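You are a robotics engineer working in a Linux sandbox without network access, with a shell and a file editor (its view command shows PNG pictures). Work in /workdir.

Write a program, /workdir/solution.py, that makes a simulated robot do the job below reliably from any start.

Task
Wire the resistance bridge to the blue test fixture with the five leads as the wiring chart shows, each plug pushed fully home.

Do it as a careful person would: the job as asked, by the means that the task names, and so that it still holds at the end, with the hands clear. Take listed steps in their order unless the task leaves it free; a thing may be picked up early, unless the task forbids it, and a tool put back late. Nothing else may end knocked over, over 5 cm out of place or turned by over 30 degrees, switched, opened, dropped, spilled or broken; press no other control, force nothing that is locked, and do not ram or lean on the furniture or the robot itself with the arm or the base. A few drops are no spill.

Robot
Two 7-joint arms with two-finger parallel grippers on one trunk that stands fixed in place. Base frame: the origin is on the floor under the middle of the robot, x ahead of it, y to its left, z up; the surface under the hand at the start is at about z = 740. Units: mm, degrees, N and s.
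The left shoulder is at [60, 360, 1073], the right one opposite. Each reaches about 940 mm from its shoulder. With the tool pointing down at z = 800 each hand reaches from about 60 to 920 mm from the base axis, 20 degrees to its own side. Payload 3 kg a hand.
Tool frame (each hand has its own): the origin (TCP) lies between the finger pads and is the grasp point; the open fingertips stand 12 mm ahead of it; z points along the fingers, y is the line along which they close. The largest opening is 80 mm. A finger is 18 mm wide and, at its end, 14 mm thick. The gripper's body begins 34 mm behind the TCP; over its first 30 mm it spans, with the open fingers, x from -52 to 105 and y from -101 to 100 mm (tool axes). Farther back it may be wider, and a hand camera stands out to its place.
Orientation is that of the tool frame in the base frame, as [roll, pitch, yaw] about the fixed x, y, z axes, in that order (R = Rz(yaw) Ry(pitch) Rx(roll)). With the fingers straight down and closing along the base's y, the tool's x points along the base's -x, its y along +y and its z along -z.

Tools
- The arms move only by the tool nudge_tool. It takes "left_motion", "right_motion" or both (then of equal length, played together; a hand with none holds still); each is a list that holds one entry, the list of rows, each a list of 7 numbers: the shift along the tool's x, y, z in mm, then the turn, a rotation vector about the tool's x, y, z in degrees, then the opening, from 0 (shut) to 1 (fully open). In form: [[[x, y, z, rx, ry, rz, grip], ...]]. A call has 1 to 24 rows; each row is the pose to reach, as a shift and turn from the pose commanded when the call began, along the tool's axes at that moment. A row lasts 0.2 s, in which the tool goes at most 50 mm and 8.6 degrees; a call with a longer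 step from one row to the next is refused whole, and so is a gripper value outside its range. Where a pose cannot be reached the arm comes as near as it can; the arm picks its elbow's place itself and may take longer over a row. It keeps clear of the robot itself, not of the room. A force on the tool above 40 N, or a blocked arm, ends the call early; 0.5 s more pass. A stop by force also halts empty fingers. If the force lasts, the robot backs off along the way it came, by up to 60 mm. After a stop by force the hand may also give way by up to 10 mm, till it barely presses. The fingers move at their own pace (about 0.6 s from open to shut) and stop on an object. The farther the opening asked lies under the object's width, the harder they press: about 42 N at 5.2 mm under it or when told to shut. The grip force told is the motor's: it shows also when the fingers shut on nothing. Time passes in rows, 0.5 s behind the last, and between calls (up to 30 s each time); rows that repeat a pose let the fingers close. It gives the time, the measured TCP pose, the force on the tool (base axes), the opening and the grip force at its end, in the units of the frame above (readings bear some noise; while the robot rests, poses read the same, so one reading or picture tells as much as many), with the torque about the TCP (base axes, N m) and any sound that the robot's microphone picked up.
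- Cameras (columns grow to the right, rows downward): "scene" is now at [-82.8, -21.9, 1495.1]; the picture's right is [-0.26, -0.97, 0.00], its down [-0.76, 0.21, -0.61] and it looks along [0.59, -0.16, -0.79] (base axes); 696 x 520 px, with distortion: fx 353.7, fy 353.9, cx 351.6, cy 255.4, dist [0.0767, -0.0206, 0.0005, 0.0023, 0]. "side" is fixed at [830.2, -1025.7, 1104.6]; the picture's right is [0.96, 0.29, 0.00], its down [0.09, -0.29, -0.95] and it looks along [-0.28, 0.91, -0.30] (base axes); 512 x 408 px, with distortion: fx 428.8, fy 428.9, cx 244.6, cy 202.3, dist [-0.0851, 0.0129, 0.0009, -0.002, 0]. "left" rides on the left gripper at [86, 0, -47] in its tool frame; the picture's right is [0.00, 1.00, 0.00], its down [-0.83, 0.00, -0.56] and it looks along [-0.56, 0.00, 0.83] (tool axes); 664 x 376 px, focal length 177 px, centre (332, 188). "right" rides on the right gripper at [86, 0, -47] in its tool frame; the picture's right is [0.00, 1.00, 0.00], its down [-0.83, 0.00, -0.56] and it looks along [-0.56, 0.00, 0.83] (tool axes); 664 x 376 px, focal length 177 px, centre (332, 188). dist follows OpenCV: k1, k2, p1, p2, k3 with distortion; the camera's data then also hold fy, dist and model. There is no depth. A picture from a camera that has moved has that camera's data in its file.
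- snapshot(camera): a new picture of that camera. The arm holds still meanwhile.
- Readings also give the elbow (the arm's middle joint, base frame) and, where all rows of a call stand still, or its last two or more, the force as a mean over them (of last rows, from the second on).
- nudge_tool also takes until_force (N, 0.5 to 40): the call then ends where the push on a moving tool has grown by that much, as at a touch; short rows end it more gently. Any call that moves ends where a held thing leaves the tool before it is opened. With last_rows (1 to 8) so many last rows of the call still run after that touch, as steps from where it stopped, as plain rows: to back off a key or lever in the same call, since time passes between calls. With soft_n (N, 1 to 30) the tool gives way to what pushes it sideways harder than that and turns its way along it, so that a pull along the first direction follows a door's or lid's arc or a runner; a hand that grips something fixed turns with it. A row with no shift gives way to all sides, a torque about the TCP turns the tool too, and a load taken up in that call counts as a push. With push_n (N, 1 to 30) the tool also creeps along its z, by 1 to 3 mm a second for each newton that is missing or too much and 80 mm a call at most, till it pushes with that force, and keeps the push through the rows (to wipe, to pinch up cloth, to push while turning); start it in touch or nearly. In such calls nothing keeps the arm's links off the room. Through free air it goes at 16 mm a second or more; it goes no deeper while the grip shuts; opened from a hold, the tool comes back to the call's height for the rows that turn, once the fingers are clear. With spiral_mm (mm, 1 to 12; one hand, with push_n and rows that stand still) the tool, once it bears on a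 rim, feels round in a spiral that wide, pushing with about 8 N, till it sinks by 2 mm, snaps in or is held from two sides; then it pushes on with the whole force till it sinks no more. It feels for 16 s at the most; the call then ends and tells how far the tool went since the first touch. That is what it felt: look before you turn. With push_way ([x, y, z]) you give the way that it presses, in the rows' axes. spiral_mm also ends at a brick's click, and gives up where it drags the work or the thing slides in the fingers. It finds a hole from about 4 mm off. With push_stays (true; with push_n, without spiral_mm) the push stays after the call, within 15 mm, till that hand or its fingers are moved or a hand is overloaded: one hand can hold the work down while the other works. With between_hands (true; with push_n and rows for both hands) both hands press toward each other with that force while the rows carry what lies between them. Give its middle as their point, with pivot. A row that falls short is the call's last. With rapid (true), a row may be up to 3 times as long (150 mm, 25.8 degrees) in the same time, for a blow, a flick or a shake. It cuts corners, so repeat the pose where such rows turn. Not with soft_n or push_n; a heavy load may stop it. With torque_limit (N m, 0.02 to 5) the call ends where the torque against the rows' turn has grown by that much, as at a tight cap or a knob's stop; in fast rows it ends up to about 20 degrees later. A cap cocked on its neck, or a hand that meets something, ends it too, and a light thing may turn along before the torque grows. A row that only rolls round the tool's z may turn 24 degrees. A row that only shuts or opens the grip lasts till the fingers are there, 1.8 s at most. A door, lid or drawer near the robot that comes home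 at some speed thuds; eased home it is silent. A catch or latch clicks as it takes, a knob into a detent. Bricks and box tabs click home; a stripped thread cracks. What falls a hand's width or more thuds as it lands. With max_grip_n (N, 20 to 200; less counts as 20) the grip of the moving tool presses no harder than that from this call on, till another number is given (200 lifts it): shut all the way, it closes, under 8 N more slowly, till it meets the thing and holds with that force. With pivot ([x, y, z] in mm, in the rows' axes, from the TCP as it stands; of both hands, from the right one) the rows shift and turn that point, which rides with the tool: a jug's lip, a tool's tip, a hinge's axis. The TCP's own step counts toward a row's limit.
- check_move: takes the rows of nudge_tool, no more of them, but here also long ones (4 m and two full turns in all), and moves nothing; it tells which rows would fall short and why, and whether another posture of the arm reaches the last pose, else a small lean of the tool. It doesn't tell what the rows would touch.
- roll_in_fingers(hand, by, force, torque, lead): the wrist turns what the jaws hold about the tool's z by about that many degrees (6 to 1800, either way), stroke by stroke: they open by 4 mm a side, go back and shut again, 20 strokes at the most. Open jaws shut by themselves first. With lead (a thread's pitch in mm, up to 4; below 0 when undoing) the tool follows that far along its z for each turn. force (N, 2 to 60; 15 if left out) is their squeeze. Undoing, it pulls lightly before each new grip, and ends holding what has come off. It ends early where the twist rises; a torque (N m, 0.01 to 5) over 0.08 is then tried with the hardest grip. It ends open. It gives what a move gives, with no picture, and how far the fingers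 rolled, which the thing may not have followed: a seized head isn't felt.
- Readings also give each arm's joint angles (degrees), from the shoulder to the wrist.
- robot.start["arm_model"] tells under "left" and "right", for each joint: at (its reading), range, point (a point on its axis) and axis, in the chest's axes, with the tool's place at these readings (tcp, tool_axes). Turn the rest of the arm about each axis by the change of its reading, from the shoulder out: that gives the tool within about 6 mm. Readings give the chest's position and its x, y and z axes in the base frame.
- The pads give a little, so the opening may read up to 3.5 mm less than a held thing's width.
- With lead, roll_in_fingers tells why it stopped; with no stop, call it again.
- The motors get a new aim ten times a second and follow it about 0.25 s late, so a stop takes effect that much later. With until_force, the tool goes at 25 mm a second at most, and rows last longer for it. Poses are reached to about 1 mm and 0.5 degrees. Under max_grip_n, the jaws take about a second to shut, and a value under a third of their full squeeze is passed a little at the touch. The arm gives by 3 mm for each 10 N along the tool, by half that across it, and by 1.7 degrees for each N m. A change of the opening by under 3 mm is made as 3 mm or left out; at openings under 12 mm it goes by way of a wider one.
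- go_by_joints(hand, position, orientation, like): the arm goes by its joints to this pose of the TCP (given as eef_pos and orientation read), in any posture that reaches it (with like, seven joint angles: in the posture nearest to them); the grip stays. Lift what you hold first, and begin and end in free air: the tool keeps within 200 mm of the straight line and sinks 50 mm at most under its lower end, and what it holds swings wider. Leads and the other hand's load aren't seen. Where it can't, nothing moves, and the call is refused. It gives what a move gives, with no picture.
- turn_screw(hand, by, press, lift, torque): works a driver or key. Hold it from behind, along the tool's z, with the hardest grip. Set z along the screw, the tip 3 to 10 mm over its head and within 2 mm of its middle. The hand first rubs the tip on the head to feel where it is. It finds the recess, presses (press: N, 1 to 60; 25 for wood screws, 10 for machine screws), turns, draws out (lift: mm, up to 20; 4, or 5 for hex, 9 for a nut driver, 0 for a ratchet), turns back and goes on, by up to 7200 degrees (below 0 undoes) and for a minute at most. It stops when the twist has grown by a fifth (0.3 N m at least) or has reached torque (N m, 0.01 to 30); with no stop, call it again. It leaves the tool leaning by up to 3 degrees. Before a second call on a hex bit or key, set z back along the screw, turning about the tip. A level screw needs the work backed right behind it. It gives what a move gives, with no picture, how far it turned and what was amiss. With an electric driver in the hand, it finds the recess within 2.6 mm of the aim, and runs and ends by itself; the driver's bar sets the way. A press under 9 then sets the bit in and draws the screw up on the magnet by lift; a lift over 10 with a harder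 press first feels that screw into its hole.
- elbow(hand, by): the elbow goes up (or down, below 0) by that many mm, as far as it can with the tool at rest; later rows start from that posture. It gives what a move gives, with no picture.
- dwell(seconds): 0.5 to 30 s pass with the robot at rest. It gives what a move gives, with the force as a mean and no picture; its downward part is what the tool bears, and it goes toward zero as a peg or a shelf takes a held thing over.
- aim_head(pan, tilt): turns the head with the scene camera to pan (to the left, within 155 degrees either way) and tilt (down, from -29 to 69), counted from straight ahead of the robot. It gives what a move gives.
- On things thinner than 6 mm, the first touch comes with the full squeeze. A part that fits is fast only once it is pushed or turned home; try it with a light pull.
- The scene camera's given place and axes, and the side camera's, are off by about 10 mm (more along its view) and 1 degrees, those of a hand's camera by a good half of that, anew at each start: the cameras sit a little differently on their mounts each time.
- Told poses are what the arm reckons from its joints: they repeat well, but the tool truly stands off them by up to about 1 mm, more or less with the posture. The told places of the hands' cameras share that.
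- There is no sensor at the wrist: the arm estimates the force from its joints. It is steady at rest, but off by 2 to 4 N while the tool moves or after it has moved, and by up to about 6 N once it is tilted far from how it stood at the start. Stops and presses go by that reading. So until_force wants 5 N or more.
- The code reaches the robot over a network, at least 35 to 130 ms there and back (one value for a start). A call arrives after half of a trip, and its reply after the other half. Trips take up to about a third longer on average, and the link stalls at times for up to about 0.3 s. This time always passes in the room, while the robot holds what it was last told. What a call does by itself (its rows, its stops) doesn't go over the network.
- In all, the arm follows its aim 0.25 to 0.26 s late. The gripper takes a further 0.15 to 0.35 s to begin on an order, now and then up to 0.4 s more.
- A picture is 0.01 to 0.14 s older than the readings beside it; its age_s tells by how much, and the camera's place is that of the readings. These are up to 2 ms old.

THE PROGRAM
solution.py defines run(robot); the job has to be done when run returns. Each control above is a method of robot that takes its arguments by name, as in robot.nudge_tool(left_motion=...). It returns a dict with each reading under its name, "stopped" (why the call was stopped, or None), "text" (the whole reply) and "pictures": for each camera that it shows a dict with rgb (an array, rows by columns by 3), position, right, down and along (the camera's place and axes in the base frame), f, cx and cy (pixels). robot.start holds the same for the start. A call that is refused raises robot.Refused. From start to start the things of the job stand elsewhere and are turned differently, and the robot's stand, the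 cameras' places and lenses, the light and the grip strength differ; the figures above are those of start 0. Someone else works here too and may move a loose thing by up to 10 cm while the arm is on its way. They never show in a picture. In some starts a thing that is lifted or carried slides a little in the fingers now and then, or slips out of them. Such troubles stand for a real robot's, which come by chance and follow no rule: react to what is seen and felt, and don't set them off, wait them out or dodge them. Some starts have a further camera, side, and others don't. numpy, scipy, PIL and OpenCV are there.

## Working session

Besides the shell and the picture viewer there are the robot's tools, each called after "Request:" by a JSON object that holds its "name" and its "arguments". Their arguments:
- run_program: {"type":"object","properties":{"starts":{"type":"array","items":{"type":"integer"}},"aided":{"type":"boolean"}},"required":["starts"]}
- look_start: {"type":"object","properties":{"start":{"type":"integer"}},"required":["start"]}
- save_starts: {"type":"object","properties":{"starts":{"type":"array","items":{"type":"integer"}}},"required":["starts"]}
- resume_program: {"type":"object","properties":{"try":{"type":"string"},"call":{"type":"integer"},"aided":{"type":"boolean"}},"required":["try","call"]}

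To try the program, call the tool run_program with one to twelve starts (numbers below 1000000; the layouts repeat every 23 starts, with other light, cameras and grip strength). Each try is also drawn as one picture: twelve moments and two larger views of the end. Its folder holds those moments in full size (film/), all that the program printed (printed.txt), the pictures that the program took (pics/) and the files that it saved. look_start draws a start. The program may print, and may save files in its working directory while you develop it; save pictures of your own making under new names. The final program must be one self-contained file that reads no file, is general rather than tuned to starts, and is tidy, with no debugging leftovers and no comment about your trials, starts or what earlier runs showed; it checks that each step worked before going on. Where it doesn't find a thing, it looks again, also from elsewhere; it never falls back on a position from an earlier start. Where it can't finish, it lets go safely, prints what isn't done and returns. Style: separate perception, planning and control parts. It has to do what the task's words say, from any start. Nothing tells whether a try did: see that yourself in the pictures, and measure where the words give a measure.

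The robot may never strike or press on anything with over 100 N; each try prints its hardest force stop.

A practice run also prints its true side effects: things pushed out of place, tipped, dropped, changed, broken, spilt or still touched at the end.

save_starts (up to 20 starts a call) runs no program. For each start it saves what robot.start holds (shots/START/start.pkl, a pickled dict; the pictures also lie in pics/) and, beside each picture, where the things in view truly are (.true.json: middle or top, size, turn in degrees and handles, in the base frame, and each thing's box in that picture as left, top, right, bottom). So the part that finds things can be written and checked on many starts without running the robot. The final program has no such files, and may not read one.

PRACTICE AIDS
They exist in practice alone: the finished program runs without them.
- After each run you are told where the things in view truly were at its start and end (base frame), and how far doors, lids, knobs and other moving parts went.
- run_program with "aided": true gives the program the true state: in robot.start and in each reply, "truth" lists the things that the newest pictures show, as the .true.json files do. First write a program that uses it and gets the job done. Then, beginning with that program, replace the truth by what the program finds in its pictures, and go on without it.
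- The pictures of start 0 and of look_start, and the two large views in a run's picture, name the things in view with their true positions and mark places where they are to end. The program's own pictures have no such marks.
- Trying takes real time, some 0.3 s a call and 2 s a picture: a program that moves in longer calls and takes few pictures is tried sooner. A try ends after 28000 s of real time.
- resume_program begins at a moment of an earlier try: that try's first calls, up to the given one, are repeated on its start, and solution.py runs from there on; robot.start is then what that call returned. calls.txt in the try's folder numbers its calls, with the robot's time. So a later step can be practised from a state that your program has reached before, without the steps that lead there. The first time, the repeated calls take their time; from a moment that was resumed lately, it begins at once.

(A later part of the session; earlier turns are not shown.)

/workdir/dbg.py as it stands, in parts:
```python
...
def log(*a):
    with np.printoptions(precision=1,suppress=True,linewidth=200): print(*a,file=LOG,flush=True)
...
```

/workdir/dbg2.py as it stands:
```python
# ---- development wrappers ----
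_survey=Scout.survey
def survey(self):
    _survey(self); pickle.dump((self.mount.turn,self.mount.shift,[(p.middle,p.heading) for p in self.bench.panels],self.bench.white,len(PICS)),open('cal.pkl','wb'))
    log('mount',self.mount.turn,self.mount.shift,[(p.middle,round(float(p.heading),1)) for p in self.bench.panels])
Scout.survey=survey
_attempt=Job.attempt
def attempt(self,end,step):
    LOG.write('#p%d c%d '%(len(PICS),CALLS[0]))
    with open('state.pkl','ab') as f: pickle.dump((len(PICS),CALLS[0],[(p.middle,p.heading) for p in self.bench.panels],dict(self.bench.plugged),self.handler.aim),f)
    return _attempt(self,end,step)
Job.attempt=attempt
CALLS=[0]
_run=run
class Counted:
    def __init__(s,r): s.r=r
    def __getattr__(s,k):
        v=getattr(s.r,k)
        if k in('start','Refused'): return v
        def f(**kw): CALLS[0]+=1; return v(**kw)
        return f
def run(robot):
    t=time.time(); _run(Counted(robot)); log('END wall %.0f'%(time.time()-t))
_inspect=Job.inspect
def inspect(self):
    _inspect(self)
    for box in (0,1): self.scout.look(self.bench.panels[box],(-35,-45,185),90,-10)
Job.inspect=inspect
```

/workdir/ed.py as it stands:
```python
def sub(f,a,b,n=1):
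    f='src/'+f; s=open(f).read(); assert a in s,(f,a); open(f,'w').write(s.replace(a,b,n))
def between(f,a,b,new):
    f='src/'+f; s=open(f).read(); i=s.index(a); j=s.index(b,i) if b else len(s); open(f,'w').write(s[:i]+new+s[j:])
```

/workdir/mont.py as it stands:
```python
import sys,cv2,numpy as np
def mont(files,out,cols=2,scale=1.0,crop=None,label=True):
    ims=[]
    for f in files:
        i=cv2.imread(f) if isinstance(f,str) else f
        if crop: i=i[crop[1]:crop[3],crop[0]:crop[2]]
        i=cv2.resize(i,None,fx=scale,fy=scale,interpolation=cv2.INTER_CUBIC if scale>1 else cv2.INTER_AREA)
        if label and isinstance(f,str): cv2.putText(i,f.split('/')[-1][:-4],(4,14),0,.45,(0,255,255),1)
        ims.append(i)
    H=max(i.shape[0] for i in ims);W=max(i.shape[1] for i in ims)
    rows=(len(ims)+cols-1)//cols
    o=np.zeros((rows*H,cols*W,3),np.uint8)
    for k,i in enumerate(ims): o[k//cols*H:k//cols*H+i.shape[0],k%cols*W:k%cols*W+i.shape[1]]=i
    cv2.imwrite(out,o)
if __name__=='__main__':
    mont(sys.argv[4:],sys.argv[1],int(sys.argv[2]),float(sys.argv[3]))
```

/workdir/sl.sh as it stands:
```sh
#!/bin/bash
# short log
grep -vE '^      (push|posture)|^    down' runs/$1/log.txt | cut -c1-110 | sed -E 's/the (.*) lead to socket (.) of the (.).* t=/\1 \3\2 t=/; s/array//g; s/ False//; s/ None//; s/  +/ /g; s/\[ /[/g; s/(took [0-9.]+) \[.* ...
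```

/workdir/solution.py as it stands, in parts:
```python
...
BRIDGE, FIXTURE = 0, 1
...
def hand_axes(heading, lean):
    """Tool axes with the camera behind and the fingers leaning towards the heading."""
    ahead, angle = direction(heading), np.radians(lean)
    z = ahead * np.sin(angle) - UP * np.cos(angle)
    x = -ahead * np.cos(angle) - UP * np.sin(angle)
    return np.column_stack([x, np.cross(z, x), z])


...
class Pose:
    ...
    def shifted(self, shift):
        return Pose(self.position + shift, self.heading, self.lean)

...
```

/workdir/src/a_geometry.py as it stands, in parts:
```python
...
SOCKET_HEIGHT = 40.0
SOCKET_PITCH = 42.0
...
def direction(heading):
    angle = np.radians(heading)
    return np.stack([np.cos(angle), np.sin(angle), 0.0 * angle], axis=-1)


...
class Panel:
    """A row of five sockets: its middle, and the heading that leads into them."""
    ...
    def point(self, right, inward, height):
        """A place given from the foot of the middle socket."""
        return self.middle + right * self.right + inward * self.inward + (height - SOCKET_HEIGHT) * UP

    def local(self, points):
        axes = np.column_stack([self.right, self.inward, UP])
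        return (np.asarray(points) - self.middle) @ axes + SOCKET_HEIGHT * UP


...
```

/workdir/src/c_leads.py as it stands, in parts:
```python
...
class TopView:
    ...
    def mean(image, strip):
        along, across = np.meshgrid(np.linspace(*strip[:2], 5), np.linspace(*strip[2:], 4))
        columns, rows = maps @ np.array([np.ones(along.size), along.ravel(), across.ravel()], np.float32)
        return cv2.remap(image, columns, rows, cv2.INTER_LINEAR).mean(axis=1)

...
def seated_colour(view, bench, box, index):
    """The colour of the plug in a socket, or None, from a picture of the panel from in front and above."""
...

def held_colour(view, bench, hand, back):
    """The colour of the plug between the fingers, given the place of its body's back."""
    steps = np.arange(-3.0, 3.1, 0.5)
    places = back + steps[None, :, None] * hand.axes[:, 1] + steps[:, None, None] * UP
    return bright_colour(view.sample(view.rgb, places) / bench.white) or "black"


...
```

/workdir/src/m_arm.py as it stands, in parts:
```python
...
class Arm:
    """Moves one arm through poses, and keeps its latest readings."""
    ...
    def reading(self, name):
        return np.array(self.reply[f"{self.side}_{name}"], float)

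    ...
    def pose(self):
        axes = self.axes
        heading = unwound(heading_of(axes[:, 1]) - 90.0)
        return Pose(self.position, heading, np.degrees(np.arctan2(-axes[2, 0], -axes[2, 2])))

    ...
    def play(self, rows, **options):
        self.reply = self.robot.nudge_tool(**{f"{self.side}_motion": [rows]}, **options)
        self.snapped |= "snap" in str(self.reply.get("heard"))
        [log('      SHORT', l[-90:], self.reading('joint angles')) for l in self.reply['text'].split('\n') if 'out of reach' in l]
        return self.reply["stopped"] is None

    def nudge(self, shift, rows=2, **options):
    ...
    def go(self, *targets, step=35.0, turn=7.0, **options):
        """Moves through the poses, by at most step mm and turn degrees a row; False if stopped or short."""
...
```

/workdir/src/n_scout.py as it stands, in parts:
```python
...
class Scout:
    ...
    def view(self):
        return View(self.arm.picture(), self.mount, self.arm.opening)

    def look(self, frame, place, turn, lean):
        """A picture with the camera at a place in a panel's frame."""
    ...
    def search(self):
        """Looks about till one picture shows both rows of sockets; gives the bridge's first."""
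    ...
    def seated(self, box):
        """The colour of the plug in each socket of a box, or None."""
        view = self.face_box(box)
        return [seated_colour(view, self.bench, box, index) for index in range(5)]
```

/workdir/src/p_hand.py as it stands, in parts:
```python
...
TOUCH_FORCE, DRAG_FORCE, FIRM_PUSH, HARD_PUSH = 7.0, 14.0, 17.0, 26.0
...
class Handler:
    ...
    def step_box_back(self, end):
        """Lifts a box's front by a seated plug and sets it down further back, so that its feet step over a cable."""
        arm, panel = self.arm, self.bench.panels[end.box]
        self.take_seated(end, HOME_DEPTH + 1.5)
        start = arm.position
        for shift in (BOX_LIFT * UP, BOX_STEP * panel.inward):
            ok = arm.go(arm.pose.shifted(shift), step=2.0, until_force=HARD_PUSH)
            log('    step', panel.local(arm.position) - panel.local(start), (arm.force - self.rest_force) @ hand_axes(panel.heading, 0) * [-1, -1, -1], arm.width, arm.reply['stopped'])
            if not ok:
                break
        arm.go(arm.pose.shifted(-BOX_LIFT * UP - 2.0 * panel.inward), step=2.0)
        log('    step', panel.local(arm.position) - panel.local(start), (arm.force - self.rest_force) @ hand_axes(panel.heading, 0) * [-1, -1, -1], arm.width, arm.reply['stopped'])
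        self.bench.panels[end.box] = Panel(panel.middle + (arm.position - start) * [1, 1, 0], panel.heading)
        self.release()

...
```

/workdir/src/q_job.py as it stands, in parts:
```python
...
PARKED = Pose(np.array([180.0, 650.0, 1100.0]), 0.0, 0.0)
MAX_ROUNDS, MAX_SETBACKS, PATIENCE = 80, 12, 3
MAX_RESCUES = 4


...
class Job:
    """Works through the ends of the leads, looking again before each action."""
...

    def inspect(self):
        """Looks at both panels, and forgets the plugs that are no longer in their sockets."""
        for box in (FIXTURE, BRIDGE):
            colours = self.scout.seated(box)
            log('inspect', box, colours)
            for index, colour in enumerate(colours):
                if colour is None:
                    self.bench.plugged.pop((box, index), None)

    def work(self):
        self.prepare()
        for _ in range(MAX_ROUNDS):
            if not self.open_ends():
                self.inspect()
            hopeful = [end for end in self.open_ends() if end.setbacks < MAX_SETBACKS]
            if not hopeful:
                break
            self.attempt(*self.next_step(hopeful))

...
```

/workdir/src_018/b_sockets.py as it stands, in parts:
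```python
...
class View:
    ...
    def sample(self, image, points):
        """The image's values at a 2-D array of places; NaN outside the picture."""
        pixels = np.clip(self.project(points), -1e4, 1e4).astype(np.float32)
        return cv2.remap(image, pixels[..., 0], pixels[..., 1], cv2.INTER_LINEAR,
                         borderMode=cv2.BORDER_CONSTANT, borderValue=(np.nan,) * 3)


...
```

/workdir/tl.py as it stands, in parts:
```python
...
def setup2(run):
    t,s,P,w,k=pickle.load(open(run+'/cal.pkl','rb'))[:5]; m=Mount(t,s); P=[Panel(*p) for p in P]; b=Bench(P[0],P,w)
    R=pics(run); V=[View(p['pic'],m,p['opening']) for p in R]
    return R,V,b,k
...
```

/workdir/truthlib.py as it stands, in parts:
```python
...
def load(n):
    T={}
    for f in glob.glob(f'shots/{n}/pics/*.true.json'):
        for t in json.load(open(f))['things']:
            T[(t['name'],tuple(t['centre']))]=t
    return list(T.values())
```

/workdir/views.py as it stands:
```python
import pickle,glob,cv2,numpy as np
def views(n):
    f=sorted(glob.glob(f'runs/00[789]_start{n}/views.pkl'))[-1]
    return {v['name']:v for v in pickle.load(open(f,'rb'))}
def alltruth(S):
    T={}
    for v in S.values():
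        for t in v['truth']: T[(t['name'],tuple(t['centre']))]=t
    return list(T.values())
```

```bash
cd /workdir && cat > t36.py <<'E'
import sys,re,glob,numpy as np
for r in sorted(x for a in sys.argv[1:] for x in glob.glob('runs/'+a+'*')):
    cur=[];name='';out=[]
    def flush():
        if cur:
            A=np.array(cur); k=np.argmax(A[:,3]*0+np.abs(A[:,3]))
            out.append('%s:%.0f/%.0f%s'%(name,abs(A[k,3]),A[-1,0],'' if snapped else '!')); cur.clear()
    snapped=False
    for l in open(r+'/log.txt'):
        if l.startswith('      push'): cur.append([float(x) for x in re.findall(r'-?\d+\.\d*',l)][:6]); snapped|='SNAP' in l
        elif l.startswith('      rock'): snapped|='SNAP' in l
        elif l.startswith('#'):
            flush(); snapped=False
            m=re.search(r'the (\w+) lead to socket (\d) of the (.)',l)
            if m: name='%s%s'%(m[3],m[2])
    flush(); print(r[5:],' '.join(out))
E
python t36.py 017 018 019 020
```

```text
017_start73 b5:16/19 b4:19/20 b3:19/20 b2:18/24 b1:15/19 f1:18/15 f2:19/13 f3:22/32! f3:13/17 f4:18/21 f5:20/24! f5:19/18! f5:21/30! f5:18/28! f5:19/26!
017_start76 b5:19/19 b4:22/20 b3:18/21 b2:14/19 b1:25/26! b1:19/29! b1:26/20! b1:19/21 f1:15/13 f2:19/15 f3:19/16 f4:16/16 f5:15/18
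017_start79 b5:13/16 b4:22/18 b3:18/19 b2:19/14 b1:19/17 f1:24/31! f1:22/21! f1:23/22! f1:19/29! f1:19/16 f2:19/16 f3:22/20 f4:16/19 f5:18/21
018_start105 b5:14/19 f1:19/16 b4:21/18 f2:19/18 b3:19/17 f3:13/16 b2:20/20 f4:11/17 b1:11/19
018_start109 b5:19/16 f1:22/20 b4:12/16 f2:20/19 b3:17/16 f3:15/18 b2:22/26! b2:16/18 f4:9/17 b1:22/25! b1:17/16
018_start114 b5:24/19 f1:14/16 b4:19/16 f2:16/15 b3:22/18 f3:12/17 b2:17/17 f4:23/21 b1:15/17
018_start92 b5:19/18 b4:12/18 f2:16/17 b3:13/17 f3:12/17 b2:9/18 f4:16/17 b1:8/18 f5:8/17
018_start95 b5:20/17 f1:18/16 b4:12/17 f2:18/13 b3:21/17 f3:21/16 b2:15/17 f4:12/16 b1:19/18 f5:20/22! f5:15/15
018_start97 b5:18/14 f1:22/18 b4:21/19 f2:15/20 b3:12/18 f3:19/17 b2:21/18 f4:20/16 b1:18/23 f5:13/16
019_start105 
019_start109 
020_start115 b5:20/17 b4:8/18 f2:12/17 b3:13/18 f3:20/16 b2:14/17 f4:19/18 b1:19/17 f5:22/19 f1:17/16
020_start117 b5:10/16 f1:11/18 b4:11/16 f2:20/15 b3:18/17 f3:14/18 b2:11/16 f4:17/17 b1:7/17 f5:16/17
020_start118 b5:8/17 b4:12/16 f2:12/17 b3:15/14 f3:20/19 b2:11/16 f4:19/18 b1:21/26! b1:16/15 f5:10/16 f1:20/16
020_start120 b5:22/20 b4:12/18 f2:10/18 b3:18/15 f3:13/17 b2:13/17 b1:20/20 f5:19/17 f1:22/17 f4:17/17
020_start121 b5:22/16 f1:14/16 b4:23/22 f2:17/16 b3:9/20 f3:11/16 b2:9/19 f4:18/15 b1:14/18 f5:20/14
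020_start123 b4:13/16 f2:21/16 b3:15/16 f3:21/14 b2:12/17 f4:14/17 b1:11/16 f5:18/16 b5:7/14 f1:14/18
020_start124 b5:19/26! b5:18/25! b5:12/17 f1:15/18 b4:16/17 f2:14/20 b3:17/16 f3:21/18 b2:20/16 f4:14/18 b1:21/25! b1:17/14 f5:10/19
020_start128 b5:10/18 f1:14/15 b4:22/18 f2:21/14 f3:16/16 b3:11/18 b2:11/18 f4:12/13 b1:20/17 f5:10/15
020_start129 b5:12/16 f1:13/16 b4:10/14 f2:9/16 b3:10/17 f3:16/16 b2:16/16 f4:9/16 b1:20/15 f5:18/14
020_start132 b5:20/14 f1:21/12 b4:11/19 f2:11/15 f3:20/14 b2:14/19 b3:14/19 f4:21/13 b1:20/26! b1:16/14 f5:25/21
020_start135 b5:9/17 f1:19/14 b4:15/18 f2:22/16 b3:19/17 f3:10/16 b2:21/18 f4:9/15 b1:14/18 f5:20/14
020_start137 b5:9/18 f1:14/18 b4:19/16 f2:14/18 b3:20/18 f3:25/18 b2:20/18 f4:19/14 b1:11/18 f5:20/16
```

```bash
cd /workdir && ./sl.sh 020_start124 | cut -c1-400; ./sl.sh 020_start128 | cut -c1-300
```

```text
mount [0.1 0.1 0.6] [1.9 -3.9 -5.4] [[625.2, 28.7, 779.4], 45.1, [782.9, -156.2, 779.4], 
#p12 c29 black b5 t=38|plug [-27.2, -10.5], 120, '0.67'|rake 8.3 beh 78 hd -134 lean -46 [47.7 -21.4] [47.7, -110. ], -134|raked [51.5 50.7 -0.3] [-7.3 -8.2 9.6] stopped in row 5 right hand: the force on the tool changed by as|MISHAP the lead is caught
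#p17 c51 black b5 t=83|plug [-30.6, -16.2], 112, '0.68'|rake 7.9 beh 78 hd 45 lean 26 [41.9 -34.2] [41.9, -110. ], 45|raked [-0.1 -0.4 0.2] [1.7 -0.7 0.5]
#p22 c68 black b5 t=117|plug [-32.2, -93.4], 120, '0.77'|measure 0.77 -> 0.83 dip -5.2 lift 0.1|insert 5.9 beh 7 hd 100 lean 26 [-25.4 -95.2]|took 11.9 z0.4|follow 0 0.72 [0.2 -0. ] 0.0|enter 0.0 [0.7 -0.4 -0.6]|spiral [-0.6 10. -4.7] sank|rock -7.4:9.2|rock -4.9:13.6|rock -9.9:16.3|rock -2.4:16.7|rock -12.4:19.2|rock -7.4:21.2|left in [24.2 24.5 0.1]|MISHAP the plug didn't go home
#p25 c125 black b5 t=206|follow 0 0.82 [7.8 6.8] 3.7|reseat|rock 2.5:14.7|rock -2.5:16.|rock 5.0:18.3|rock -5.0:20.6|rock 0.0:24.2|left in [22.7 26.1 0.1]|MISHAP the plug didn't go home
#p26 c161 black b5 t=250|follow 0 0.83 [3.9 5. ] 2.5|reseat|rock 7.6:11.2|rock 10.1:13.|rock 5.1:15. 
#p31 c202 yellow f1 t=299|plug [350.9, -110.9], -32, '0.90'|MISHAP there is no way to take it just now
#p36 c214 yellow f1 t=313|plug [351.7, -111.8], -32, '0.90'|shift 9.0 beh 178 hd -51 lean 0 [176.3 -135.2] [159.8, -146.3], -50|took 2.3 z
#p41 c240 yellow f1 t=367|plug [333.2, -130.6], -26, '0.89'|measure 0.89 -> 0.90 dip 2.8 lift 2.7|insert 5.8 hd -26 lean 21 [323.8 -134. ]|took 11.9 z-0.4|follow 1 0.85 [0.3 0. ] 0.0|enter 0.0 [-0.4 2.4 -0.1]|spiral [0.3 8.9 -5.7] sank|rock -8.3:8.1 
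#p48 c282 blue b4 t=442|plug [-118.7, -229.8], 136, '0.86'|measure 0.86 -> 0.87 dip -0.7 lift 0.9|insert 0.0 hd 136 lean 26 [-108.7 -229.7]|took 11.6 z0.4|follow 0 0.87 [1.8 1.7] 0.6|enter 0.0 [-0.3 11.7 -0.3]
#p55 c321 red f2 t=505|plug [355.6, -185. ], -47, '0.91'|measure 0.91 -> 0.91 dip -1.8 lift 1.0|insert 1.3 hd -47 lean 26 [345.6 -184.6]|took 11.6 z-0.1|follow 1 0.84 [-0.3 0.4] -0.3|enter 0.0 [0. 12.9 -0.2]
#p62 c362 green b3 t=572|plug [-121.9, -85.9], 105, '0.85'|measure 0.85 -> 0.84 dip 0.0 lift 0.0|insert 1.6 beh 7 hd 85 lean 26 [-115.8 -89.4]|took 11.8 z0.3|follow 0 0.81 [-0.2 -0.4] 0.0|enter 0.0 [-0.1 7.3 -0.1]
#p69 c403 blue f3 t=634|plug [330., -224.], -17, '0.91'|measure 0.91 -> 0.90 dip -1.8 lift 0.8|insert 0.0 hd -18 lean 26 [321.1 -228.6]|took 11.8 z-0.1|follow 1 0.87 [0.1 0.4] -0.3|enter 0.0 [-0. 9.9 -0.1]|rock 2.5:15.7|rock -2.5:17.4|rock 5.0:20. SNAP
#p76 c449 yellow b2 t=709|plug [-118.4, -124.2], 117, '0.84'|measure 0.84 -> 0.84 dip -1.2 lift 0.8|insert 0.0 hd 117 lean 26 [-108.1 -127.5]|took 11.6 z0.3|follow 0 0.86 [-0. 0.] 0.3|enter 0.0 [0.2 8. -0.4]|rock 2.5:13.6|rock -2.5:14.1|rock 5.0:15.9|rock -5.0:17.4 SNAP
#p83 c496 black f4 t=780|plug [399.4, -125.5], -38, '0.95'|measure 0.95 -> 0.94 dip -6.5 lift -0.9|insert 1.4 hd -58 lean 9 [389.1 -126.6]|took 11.8 z-0.1|follow 1 0.53 [0.1 0.9] -0.6|follow 1 0.64 [0.2 1.8] -0.3|enter 0.0 [0. 12.4 -0.6]
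#p91 c539 red b1 t=868|plug [-88.3, -170.6], 100, '0.84'|measure 0.84 -> 0.84 dip -1.2 lift 0.5|insert 0.0 hd 100 lean 26 [-80. -176.1]|took 11.8 z0.3|follow 0 0.84 [0.2 0. ] 0.3|enter 0.0 [-0.1 7.9 -0.3]|rock 2.5:13.5|rock -2.5:15.5|rock 5.0:15.8|rock -5.0:17.2|rock 0.0:18.1|left in [21.5 27.4 0. ]|MISHAP the plug didn't go home
#p94 c587 red b1 t=941|follow 0 0.71 [-2. 4.9] -2.5|reseat
#p99 c613 green f5 t=974|plug [358.1, -182.6], -32, '0.90'|measure 0.90 -> 0.90 dip -1.2 lift 0.9|insert 0.0 hd -32 lean 26 [348.4 -184.8]|took 11.6 z-0.2|follow 1 0.79 [0.4 1.3] -0.3|enter 0.0 [0.1 12.9 0.2]|follow 1 0.82 [0.5 0.9] 0.0|inspect 1 ['yellow', 'red', 'blue', 'black', 'green']|follow 0 0.82 [-0.6 0. ] 0.3|inspect 0 ['red', 'yellow', 'green', 'blue', 'black']|END wall 1812|
mount [0.7 0.1 -0.2] [-8.2 -0.9 -6. ] [[554.8, 100.7, 780.9], 45.0, [730.7, -89.8, 780.9], 
#p12 c29 black b5 t=38|plug [-122.4, -130.5], 134, '0.92'|measure 0.92 -> 0.90 dip -5.8 lift -0.6|insert 0.3 hd 134 lean 26 [-112.4 -130.6]|took 11.3 z-0.5|follow 0 0.70 [0.3 0. ] 0.0|enter 0.0 [0.9 12.3 0.4]
#p19 c66 yellow f1 t=100|plug [384.6, -96.4], -45, '0.90'|shift 3.0 beh -5 hd -45 lean -24 [389.6 -96.4] [407.9, -146.1], -57|took 11.3 z-0.6
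#p24 c90 yellow f1 t=150|plug [403.9, -145.4], -58, '0.90'|measure 0.90 -> 0.89 dip -2.3 lift 0.2|insert 0.0 hd -58 lean 26 [394.1 -143.1]|took 11.3 z-0.3|follow 1 0.86 [-0.4 0.4] -0.3|enter 0.0 [0.3 6.9 0. ]
#p31 c134 blue b4 t=224|plug [-139.9, -209.8], 133, '0.81'|measure 0.81 -> 0.83 dip -2.3 lift 0.5|insert 0.0 hd 133 lean 26 [-129.4 -209.9]|took 11.3 z-0.5|follow 0 0.88 [0.1 0. ] 0.0|enter 0.0 [0.3 8.6 -0.1]|rock 2.5:14.5|rock -2.5:15.3|rock 5.0:16.3|rock -5.0:17.5|rock 0.0:18.2 SNAP
#p38 c183 red f2 t=299|plug [379.6, -180.4], -46, '0.91'|measure 0.91 -> 0.90 dip -1.7 lift 0.9|insert 0.0 hd -46 lean 26 [369.6 -180.2]|took 11.3 z-0.4|follow 1 0.85 [-0.5 0.4] -0.3|enter 0.0 [-0.1 4.9 -0.1]|spiral [-0.2 10.7 -0. ] sank|rock 2.5:11.2|rock -2.5:11.9|rock 5.0:12.5|rock -5.0:13.8|rock
#p45 c229 blue f3 t=377|plug [301.7, -221.4], -13, '0.91'|measure 0.91 -> 0.90 dip -1.8 lift 1.2|insert 1.3 hd -13 lean 26 [293.5 -226.4]|took 11.7 z-0.2|follow 1 0.86 [-0.7 0.4] -0.3|enter 0.0 [-0.2 5.8 -0.1]|spiral [-0.3 11.6 -0.1] sank|unhook {'green': 1, 1}
#p52 c269 blue f3 t=446|follow 1 0.86 [-0.7 0. ] -0.3|step [0.3 1.6 7.1] [4.9 1.3 -20.5] 11.7|step [1.8 28.7 10.1] [-14.6 -1.4 -13. ] 11.7|step [1.9 27.2 1.3] [-14.4 -1.5 -3.5] 11.7|follow 1 0.86 [-0.6 -0.9] 0.3
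#p58 c293 green b3 t=484|plug [-89.6, -29.5], 140, '0.86'|shift 5.7 beh -20 hd 155 lean -46 [-109.5 -31.5] [-96.7, -132.6], 145|took 2.7 z0.7
#p63 c320 green b3 t=531|plug [-79.8, -130.5], 142, '0.87'|measure 0.87 -> 0.86 dip -0.5 lift 0.7|insert 0.0 hd 142 lean 26 [-69.3 -129.2]|took 11.7 z-0.6|follow 0 0.83 [0.2 0.9] 0.0|enter 0.0 [0.4 12.8 0.2]
#p70 c356 yellow b2 t=592|plug [-23.7, -99.2], 79, '0.87'|measure 0.87 -> 0.83 dip -1.8 lift 1.1|insert 0.0 hd 79 lean 26 [-17.9 -107.3]|took 11.3 z-0.4|follow 0 0.86 [-0.1 0.4] 0.0|enter 0.0 [0.1 13. -0.1]|rescue before the black lead to socket 4 of the fixture
#p77 c392 green f5 t=652|plug [325.4, -8.6], 1, '0.88'|shift 6.0 beh 58 hd 25 lean 20 [287.7 -53.2] [338.7, -121. ], -29|took 2.0 z-0.4
#p82 c418 black f4 t=702|plug [357.3, -152.9], -15, '0.95'|measure 0.95 -> 0.95 dip -6.0 lift -0.7|insert 0.0 hd -15 lean 26 [348.3 -158.1]|took 11.7 z-0.3|follow 1 0.73 [-0.9 0. ] 0.3|enter 0.0 [-0.4 9.3 -0.4]
#p89 c454 red b1 t=766|plug [-60.6, -164.8], 110, '0.84'|measure 0.84 -> 0.83 dip -1.2 lift 0.8|insert 0.0 hd 110 lean 26 [-51. -169.]|took 11.3 z-0.3|follow 0 0.80 [0.1 0.4] 0.0|enter 0.0 [0.5 9.6 -0.3]|rock 2.5:15.8|rock -2.5:17.3|rock 5.0:18.7 SNAP
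#p96 c502 green f5 t=837|plug [395.7, -109. ], -34, '0.90'|measure 0.90 -> 0.89 dip -1.2 lift 0.7|insert 0.0 hd -33 lean 26 [386.4 -110.8]|took 11.7 z-0.4|follow 1 0.83 [-1. -0.9] 0.3|enter 0.0 [-0.7 10. -1.1]|rock -1.7:9.8|follow 1 0.82 [-0.5 -0.9] 0.3|inspect 1 ['yellow', 'red', 'blue', 'black', '
```

```bash
cd /workdir && cat tl.py lib.py ed.py t28.py | head -120; python t28.py 020_start124 -1 -2 -3 -4
```

```text
from lib import *
from views import *
from mont import mont
import pickle,sys,time
np.set_printoptions(precision=1,suppress=True,linewidth=200)
cal=pickle.load(open('cal.pkl','rb'))
def setup(n):
    S=views(n); m=Mount(*cal[n][:2]); P=[Panel(*p) for p in cal[n][2]]; b=Bench(P[0],P)
    v=View(S['over']['pic'],m)
    G=P[0].point(np.arange(-150,400,5.)[None,:,None],np.arange(-250,-60,5.)[:,None,None],0)
    mat=np.nanmedian(v.sample(v.rgb,G).reshape(-1,3),axis=0); b.white=mat/mat.mean()
    return S,m,b
BGR=dict(red=(0,0,255),yellow=(0,220,255),green=(0,200,0),blue=(255,80,0),black=(160,160,160),pin=(255,255,255))
def draw(top,plugs=(),paths=()):
    im=sum(top.lead_mask(c)[...,None]*np.array(BGR[c])*.8 for c in COLOURS)+(~top.seen)[...,None]*np.array([50,0,50])
    im=np.clip(im,0,255).astype(np.uint8)
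    for p in plugs:
        a,b=top.pixels(p.along(-17.5)),top.pixels(p.along(28.5)); cv2.line(im,tuple(np.round(a).astype(int)),tuple(np.round(b).astype(int)),(255,0,255),1)
    for p in paths:
        for q in top.pixels(p): cv2.circle(im,tuple(np.round(q).astype(int)),1,(255,255,255),-1)
    return im[::-1].copy()
import glob
def pics(run):
    out=[]
    with open(run+'/pics.pkl','rb') as f:
        while True:
            try: p=pickle.load(f)
            except EOFError: return out
            p['pic']['rgb']=cv2.imdecode(p['pic']['rgb'],cv2.IMREAD_UNCHANGED); out.append(p)
def setup2(run):
    t,s,P,w,k=pickle.load(open(run+'/cal.pkl','rb'))[:5]; m=Mount(t,s); P=[Panel(*p) for p in P]; b=Bench(P[0],P,w)
    R=pics(run); V=[View(p['pic'],m,p['opening']) for p in R]
    return R,V,b,k
def upright(v): return cv2.cvtColor(v.rgb[::-1,::-1].astype(np.uint8),cv2.COLOR_RGB2BGR)
import glob
def log(*a): pass
for _f in sorted(glob.glob('/workdir/src/[a-y]_*.py')): exec(compile(open(_f).read(),_f,'exec'))
def sub(f,a,b,n=1):
    f='src/'+f; s=open(f).read(); assert a in s,(f,a); open(f,'w').write(s.replace(a,b,n))
def between(f,a,b,new):
    f='src/'+f; s=open(f).read(); i=s.index(a); j=s.index(b,i) if b else len(s); open(f,'w').write(s[:i]+new+s[j:])
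from tl import *
run=sys.argv[1]; R,V,b,k=setup2('runs/'+run)
ims=[cv2.resize(upright(V[int(i)])[40:330,80:600],None,fx=1.5,fy=1.5,interpolation=cv2.INTER_CUBIC) for i in sys.argv[2:]]
if len(ims)%2: ims.append(0*ims[0])
cv2.imwrite('v/a.png',np.vstack([np.hstack(ims[i:i+2]) for i in range(0,len(ims),2)]))
```

View /workdir/v/a.png

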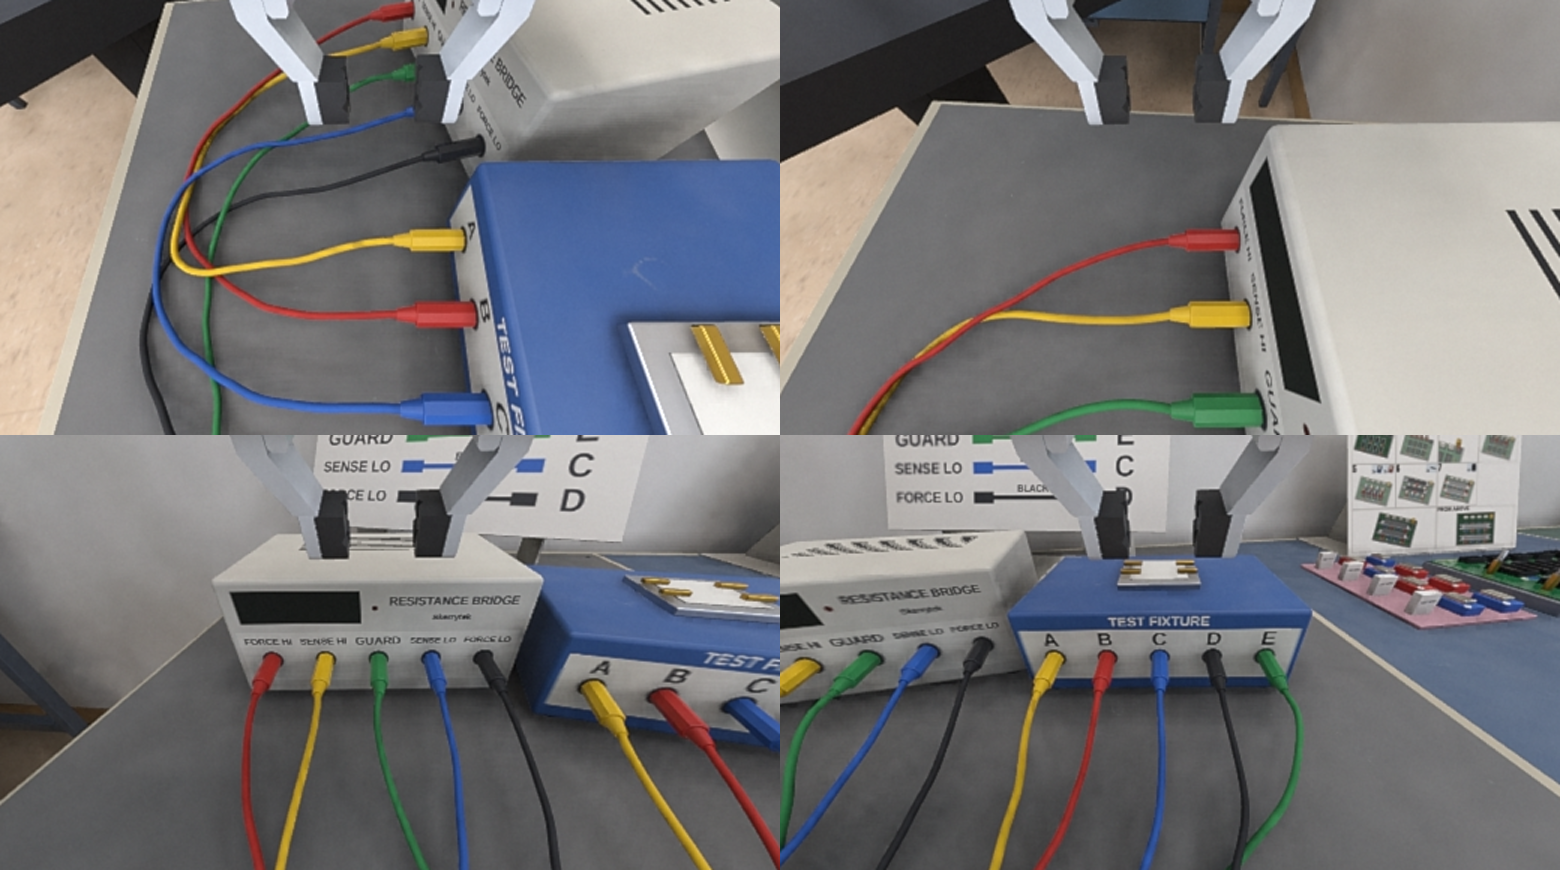

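```bash
cd /workdir && cat > t37.py <<'E'
from tl import *
def body_back(view,panel,index):
    right=(index-2)*SOCKET_PITCH
    eye=panel.local(view.position)
    spread=np.hypot(1,(eye[0]-right)/(eye[2]-SOCKET_HEIGHT))
    inward=np.arange(-52.,-19.9,0.5)
    def strip(a): return view.sample(view.rgb,panel.point(right+spread*np.array(a)[None,:,None],inward[:,None,None],SOCKET_HEIGHT)).mean(axis=1)
    shares=[]
    for side in (-1,1):
        flank=strip(side*np.array([4.5,5,5.5])); ground=strip(side*np.array([9,10,11.]))
        body=flank[-8:].mean(axis=0)
        shares.append(np.clip(((flank-ground)*(body-ground)).sum(1)/(((body-ground)**2).sum(1)+1),0,1))
    s=np.min(shares,axis=0)
    k=np.argmax(np.cumsum(s[::-1]-0.6))
    return -inward[::-1][k]
NAMES=('resistance bridge','test fixture')
for run in sorted(glob.glob('runs/020*')):
    R,V,b,k=setup2(run)
    st=[]
    with open(run+'/state.pkl','rb') as f:
        while True:
            try: st.append(pickle.load(f))
            except EOFError: break
    out=run[9:]
    for box in (0,1):
        v=V[-2+box]; P=Panel(*st[-1][2][box])
        t=[t for p in R[-4:] for t in p['truth'] if t['name']==NAMES[box]][-1]
        T=Panel(np.array([*t['centre'][:2],P.middle[2]])-75*direction(t['yaw']+90),t['yaw']+90)
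        got={}
        for p in R[-4:]:
            for q in p['truth']:
                if 'banana' in q['name']:
                    l=T.local(np.array(q['centre']))
                    if abs(l[0])<100 and l[1]>-40 and l[2]>30: got[int(round(l[0]/42))+2]=-l[1]
        out+=' | '+' '.join('%.1f(%.1f)'%(body_back(v,T,i),got[i]) for i in range(3))
    print(out)
E
python t37.py
```

```text
start115 | 30.5(12.0) 32.0(12.7) 30.5(12.0) | 31.5(12.1) 31.5(12.7) 31.5(12.5)
start117 | 30.5(11.3) 30.5(12.0) 31.0(12.7) | 30.0(11.2) 29.5(11.3) 29.5(11.4)
start118 | 27.5(11.9) 27.5(11.8) 28.0(12.4) | 27.5(11.6) 27.5(11.5) 27.0(12.1)
start120 | 31.5(12.7) 32.0(13.4) 29.5(13.4) | 30.5(11.3) 30.0(11.8) 31.0(13.0)
start121 | 29.5(11.9) 29.5(12.0) 29.5(12.0) | 30.0(12.0) 30.0(12.7) 30.0(12.7)
start123 | 28.5(13.4) 28.5(12.0) 28.5(12.7) | 28.0(12.0) 29.0(13.4) 28.0(12.7)
start124 | 30.5(11.3) 30.0(12.1) 31.5(13.0) | 32.0(13.3) 31.5(12.4) 30.0(11.6)
start128 | 30.0(12.7) 30.0(12.0) 30.5(13.4) | 31.0(12.1) 30.5(12.8) 29.5(11.3)
start129 | 29.0(12.0) 30.0(12.7) 29.0(11.3) | 30.0(11.9) 29.5(11.8) 30.5(13.1)
start132 | 29.0(11.8) 29.0(10.9) 29.5(12.8) | 31.0(13.3) 30.0(13.4) 29.0(12.0)
start135 | 29.0(12.0) 29.0(12.0) 29.5(12.7) | 30.0(12.9) 29.5(12.2) 29.0(11.7)
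start137 | 30.0(12.0) 30.5(12.0) 30.5(12.7) | 30.5(12.0) 31.0(12.7) 30.5(12.0)
```

```bash
cd /workdir && cp -r src src_020 && cat > /tmp/p1.py <<'E'
from ed import *
sub('c_leads.py','''def held_colour(''','''def seated_length(view, panel, index):
    """How far a plug's body stands out of its socket, from a picture taken from above."""
    right, eye = (index - 2) * SOCKET_PITCH, panel.local(view.position)
    widening = np.hypot(1.0, (eye[0] - right) / (eye[2] - SOCKET_HEIGHT))
    lengths, shares = np.arange(20.0, 52.0, 0.5), []

    def strip(offset):
        rights = right + widening * (offset + np.array([-0.5, 0.0, 0.5]))
        places = panel.point(rights[None, :, None], -lengths[:, None, None], SOCKET_HEIGHT)
        return view.sample(view.rgb, places).mean(axis=1)

    for side in (-1, 1):
        flank, ground = strip(5.0 * side), strip(10.0 * side)
        body = flank[:8].mean(axis=0) - ground
        shares.append(np.clip(((flank - ground) * body).sum(axis=1) / ((body ** 2).sum(axis=1) + 1), 0, 1))
    return lengths[np.argmax(np.cumsum(np.min(shares, axis=0) - 0.6))]


def held_colour(''')
sub('n_scout.py','''        return [seated_colour(view, self.bench, box, index) for index in range(5)]
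''','''        return [seated_colour(view, self.bench, box, index) for index in range(5)]

    def protrusions(self, box):
        """How much further than the others each of a box's five plugs stands out."""
        panel = self.bench.panels[box]
        view = self.look(panel, (0, -90, 195), 0, 0)
        lengths = np.array([seated_length(view, panel, index) for index in range(5)])
        log('   lengths', lengths)
        return lengths - np.median(lengths)
''')
between('q_job.py','    def inspect(self):','    def work(self):','''    def inspect(self):
        """Looks at both panels, and reopens the ends whose plugs have come out or stand proud."""
        for box in (FIXTURE, BRIDGE):
            colours, protrusions = self.scout.seated(box), self.scout.protrusions(box)
            log('inspect', box, colours)
            for end in (end for end in self.ends if end.box == box):
                if colours[end.index] is None:
                    del self.bench.plugged[box, end.index]
                elif protrusions[end.index] > PROUD:
                    del self.bench.plugged[box, end.index]
                    end.at_socket, end.setbacks = True, max(end.setbacks, MAX_SETBACKS - 2)

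''')
sub('q_job.py','''MAX_ROUNDS, MAX_SETBACKS, PATIENCE = 80, 12, 3
MAX_RESCUES = 4
''','''MAX_ROUNDS, MAX_SETBACKS, MAX_RESCUES, PATIENCE = 80, 12, 4, 3
PROUD = 3.4
''')
sub('m_arm.py','''        [log('      SHORT', l[-90:], self.reading('joint angles')) for l in self.reply['text'].split('\\n') if 'out of reach' in l]
''','')
sub('p_hand.py','''            ok = arm.go(arm.pose.shifted(shift), step=2.0, until_force=HARD_PUSH)
            log('    step', panel.local(arm.position) - panel.local(start), (arm.force - self.rest_force) @ hand_axes(panel.heading, 0) * [-1, -1, -1], arm.width, arm.reply['stopped'])
            if not ok:
                break
''','''            if not arm.go(arm.pose.shifted(shift), step=2.0, until_force=HARD_PUSH):
                break
''')
E
PYTHONPATH=. python /tmp/p1.py
python - <<'E'
s=open('/workdir/dbg2.py').read()
s=s[:s.index('_inspect=Job.inspect')]+'''_play=Arm.play
def play(self,rows,**o):
    ok=_play(self,rows,**o)
    [log('      SHORT', l[-90:], self.reading('joint angles')) for l in self.reply['text'].split('\\n') if 'out of reach' in l]
    st=str(self.reply['stopped'])
    if not ok and (not o.keys()&{'until_force','spiral_mm'} or np.linalg.norm(self.force)>25): log('   STOP c%d'%CALLS[0],[sys._getframe(k).f_code.co_name for k in (1,2,3,4)],self.force,st[:150])
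    return ok
Arm.play=play
'''
open('/workdir/dbg2.py','w').write(s)
E
./mk.sh dbg2.py && python -c "import ast;ast.parse(open('solution.py').read())"; cat runs/020_start115/printed.txt | head -20; ls runs/020_start115
```

```text
the black lead to socket 5 of the bridge: a finger stands on another lead
the yellow lead to socket 1 of the fixture: a finger stands on another lead
the green lead to socket 3 of the bridge: there is no way to take it just now
cal.pkl
calls.txt
film
film.png
log.txt
pics
pics.pkl
printed.txt
solution.py
state.pkl
```

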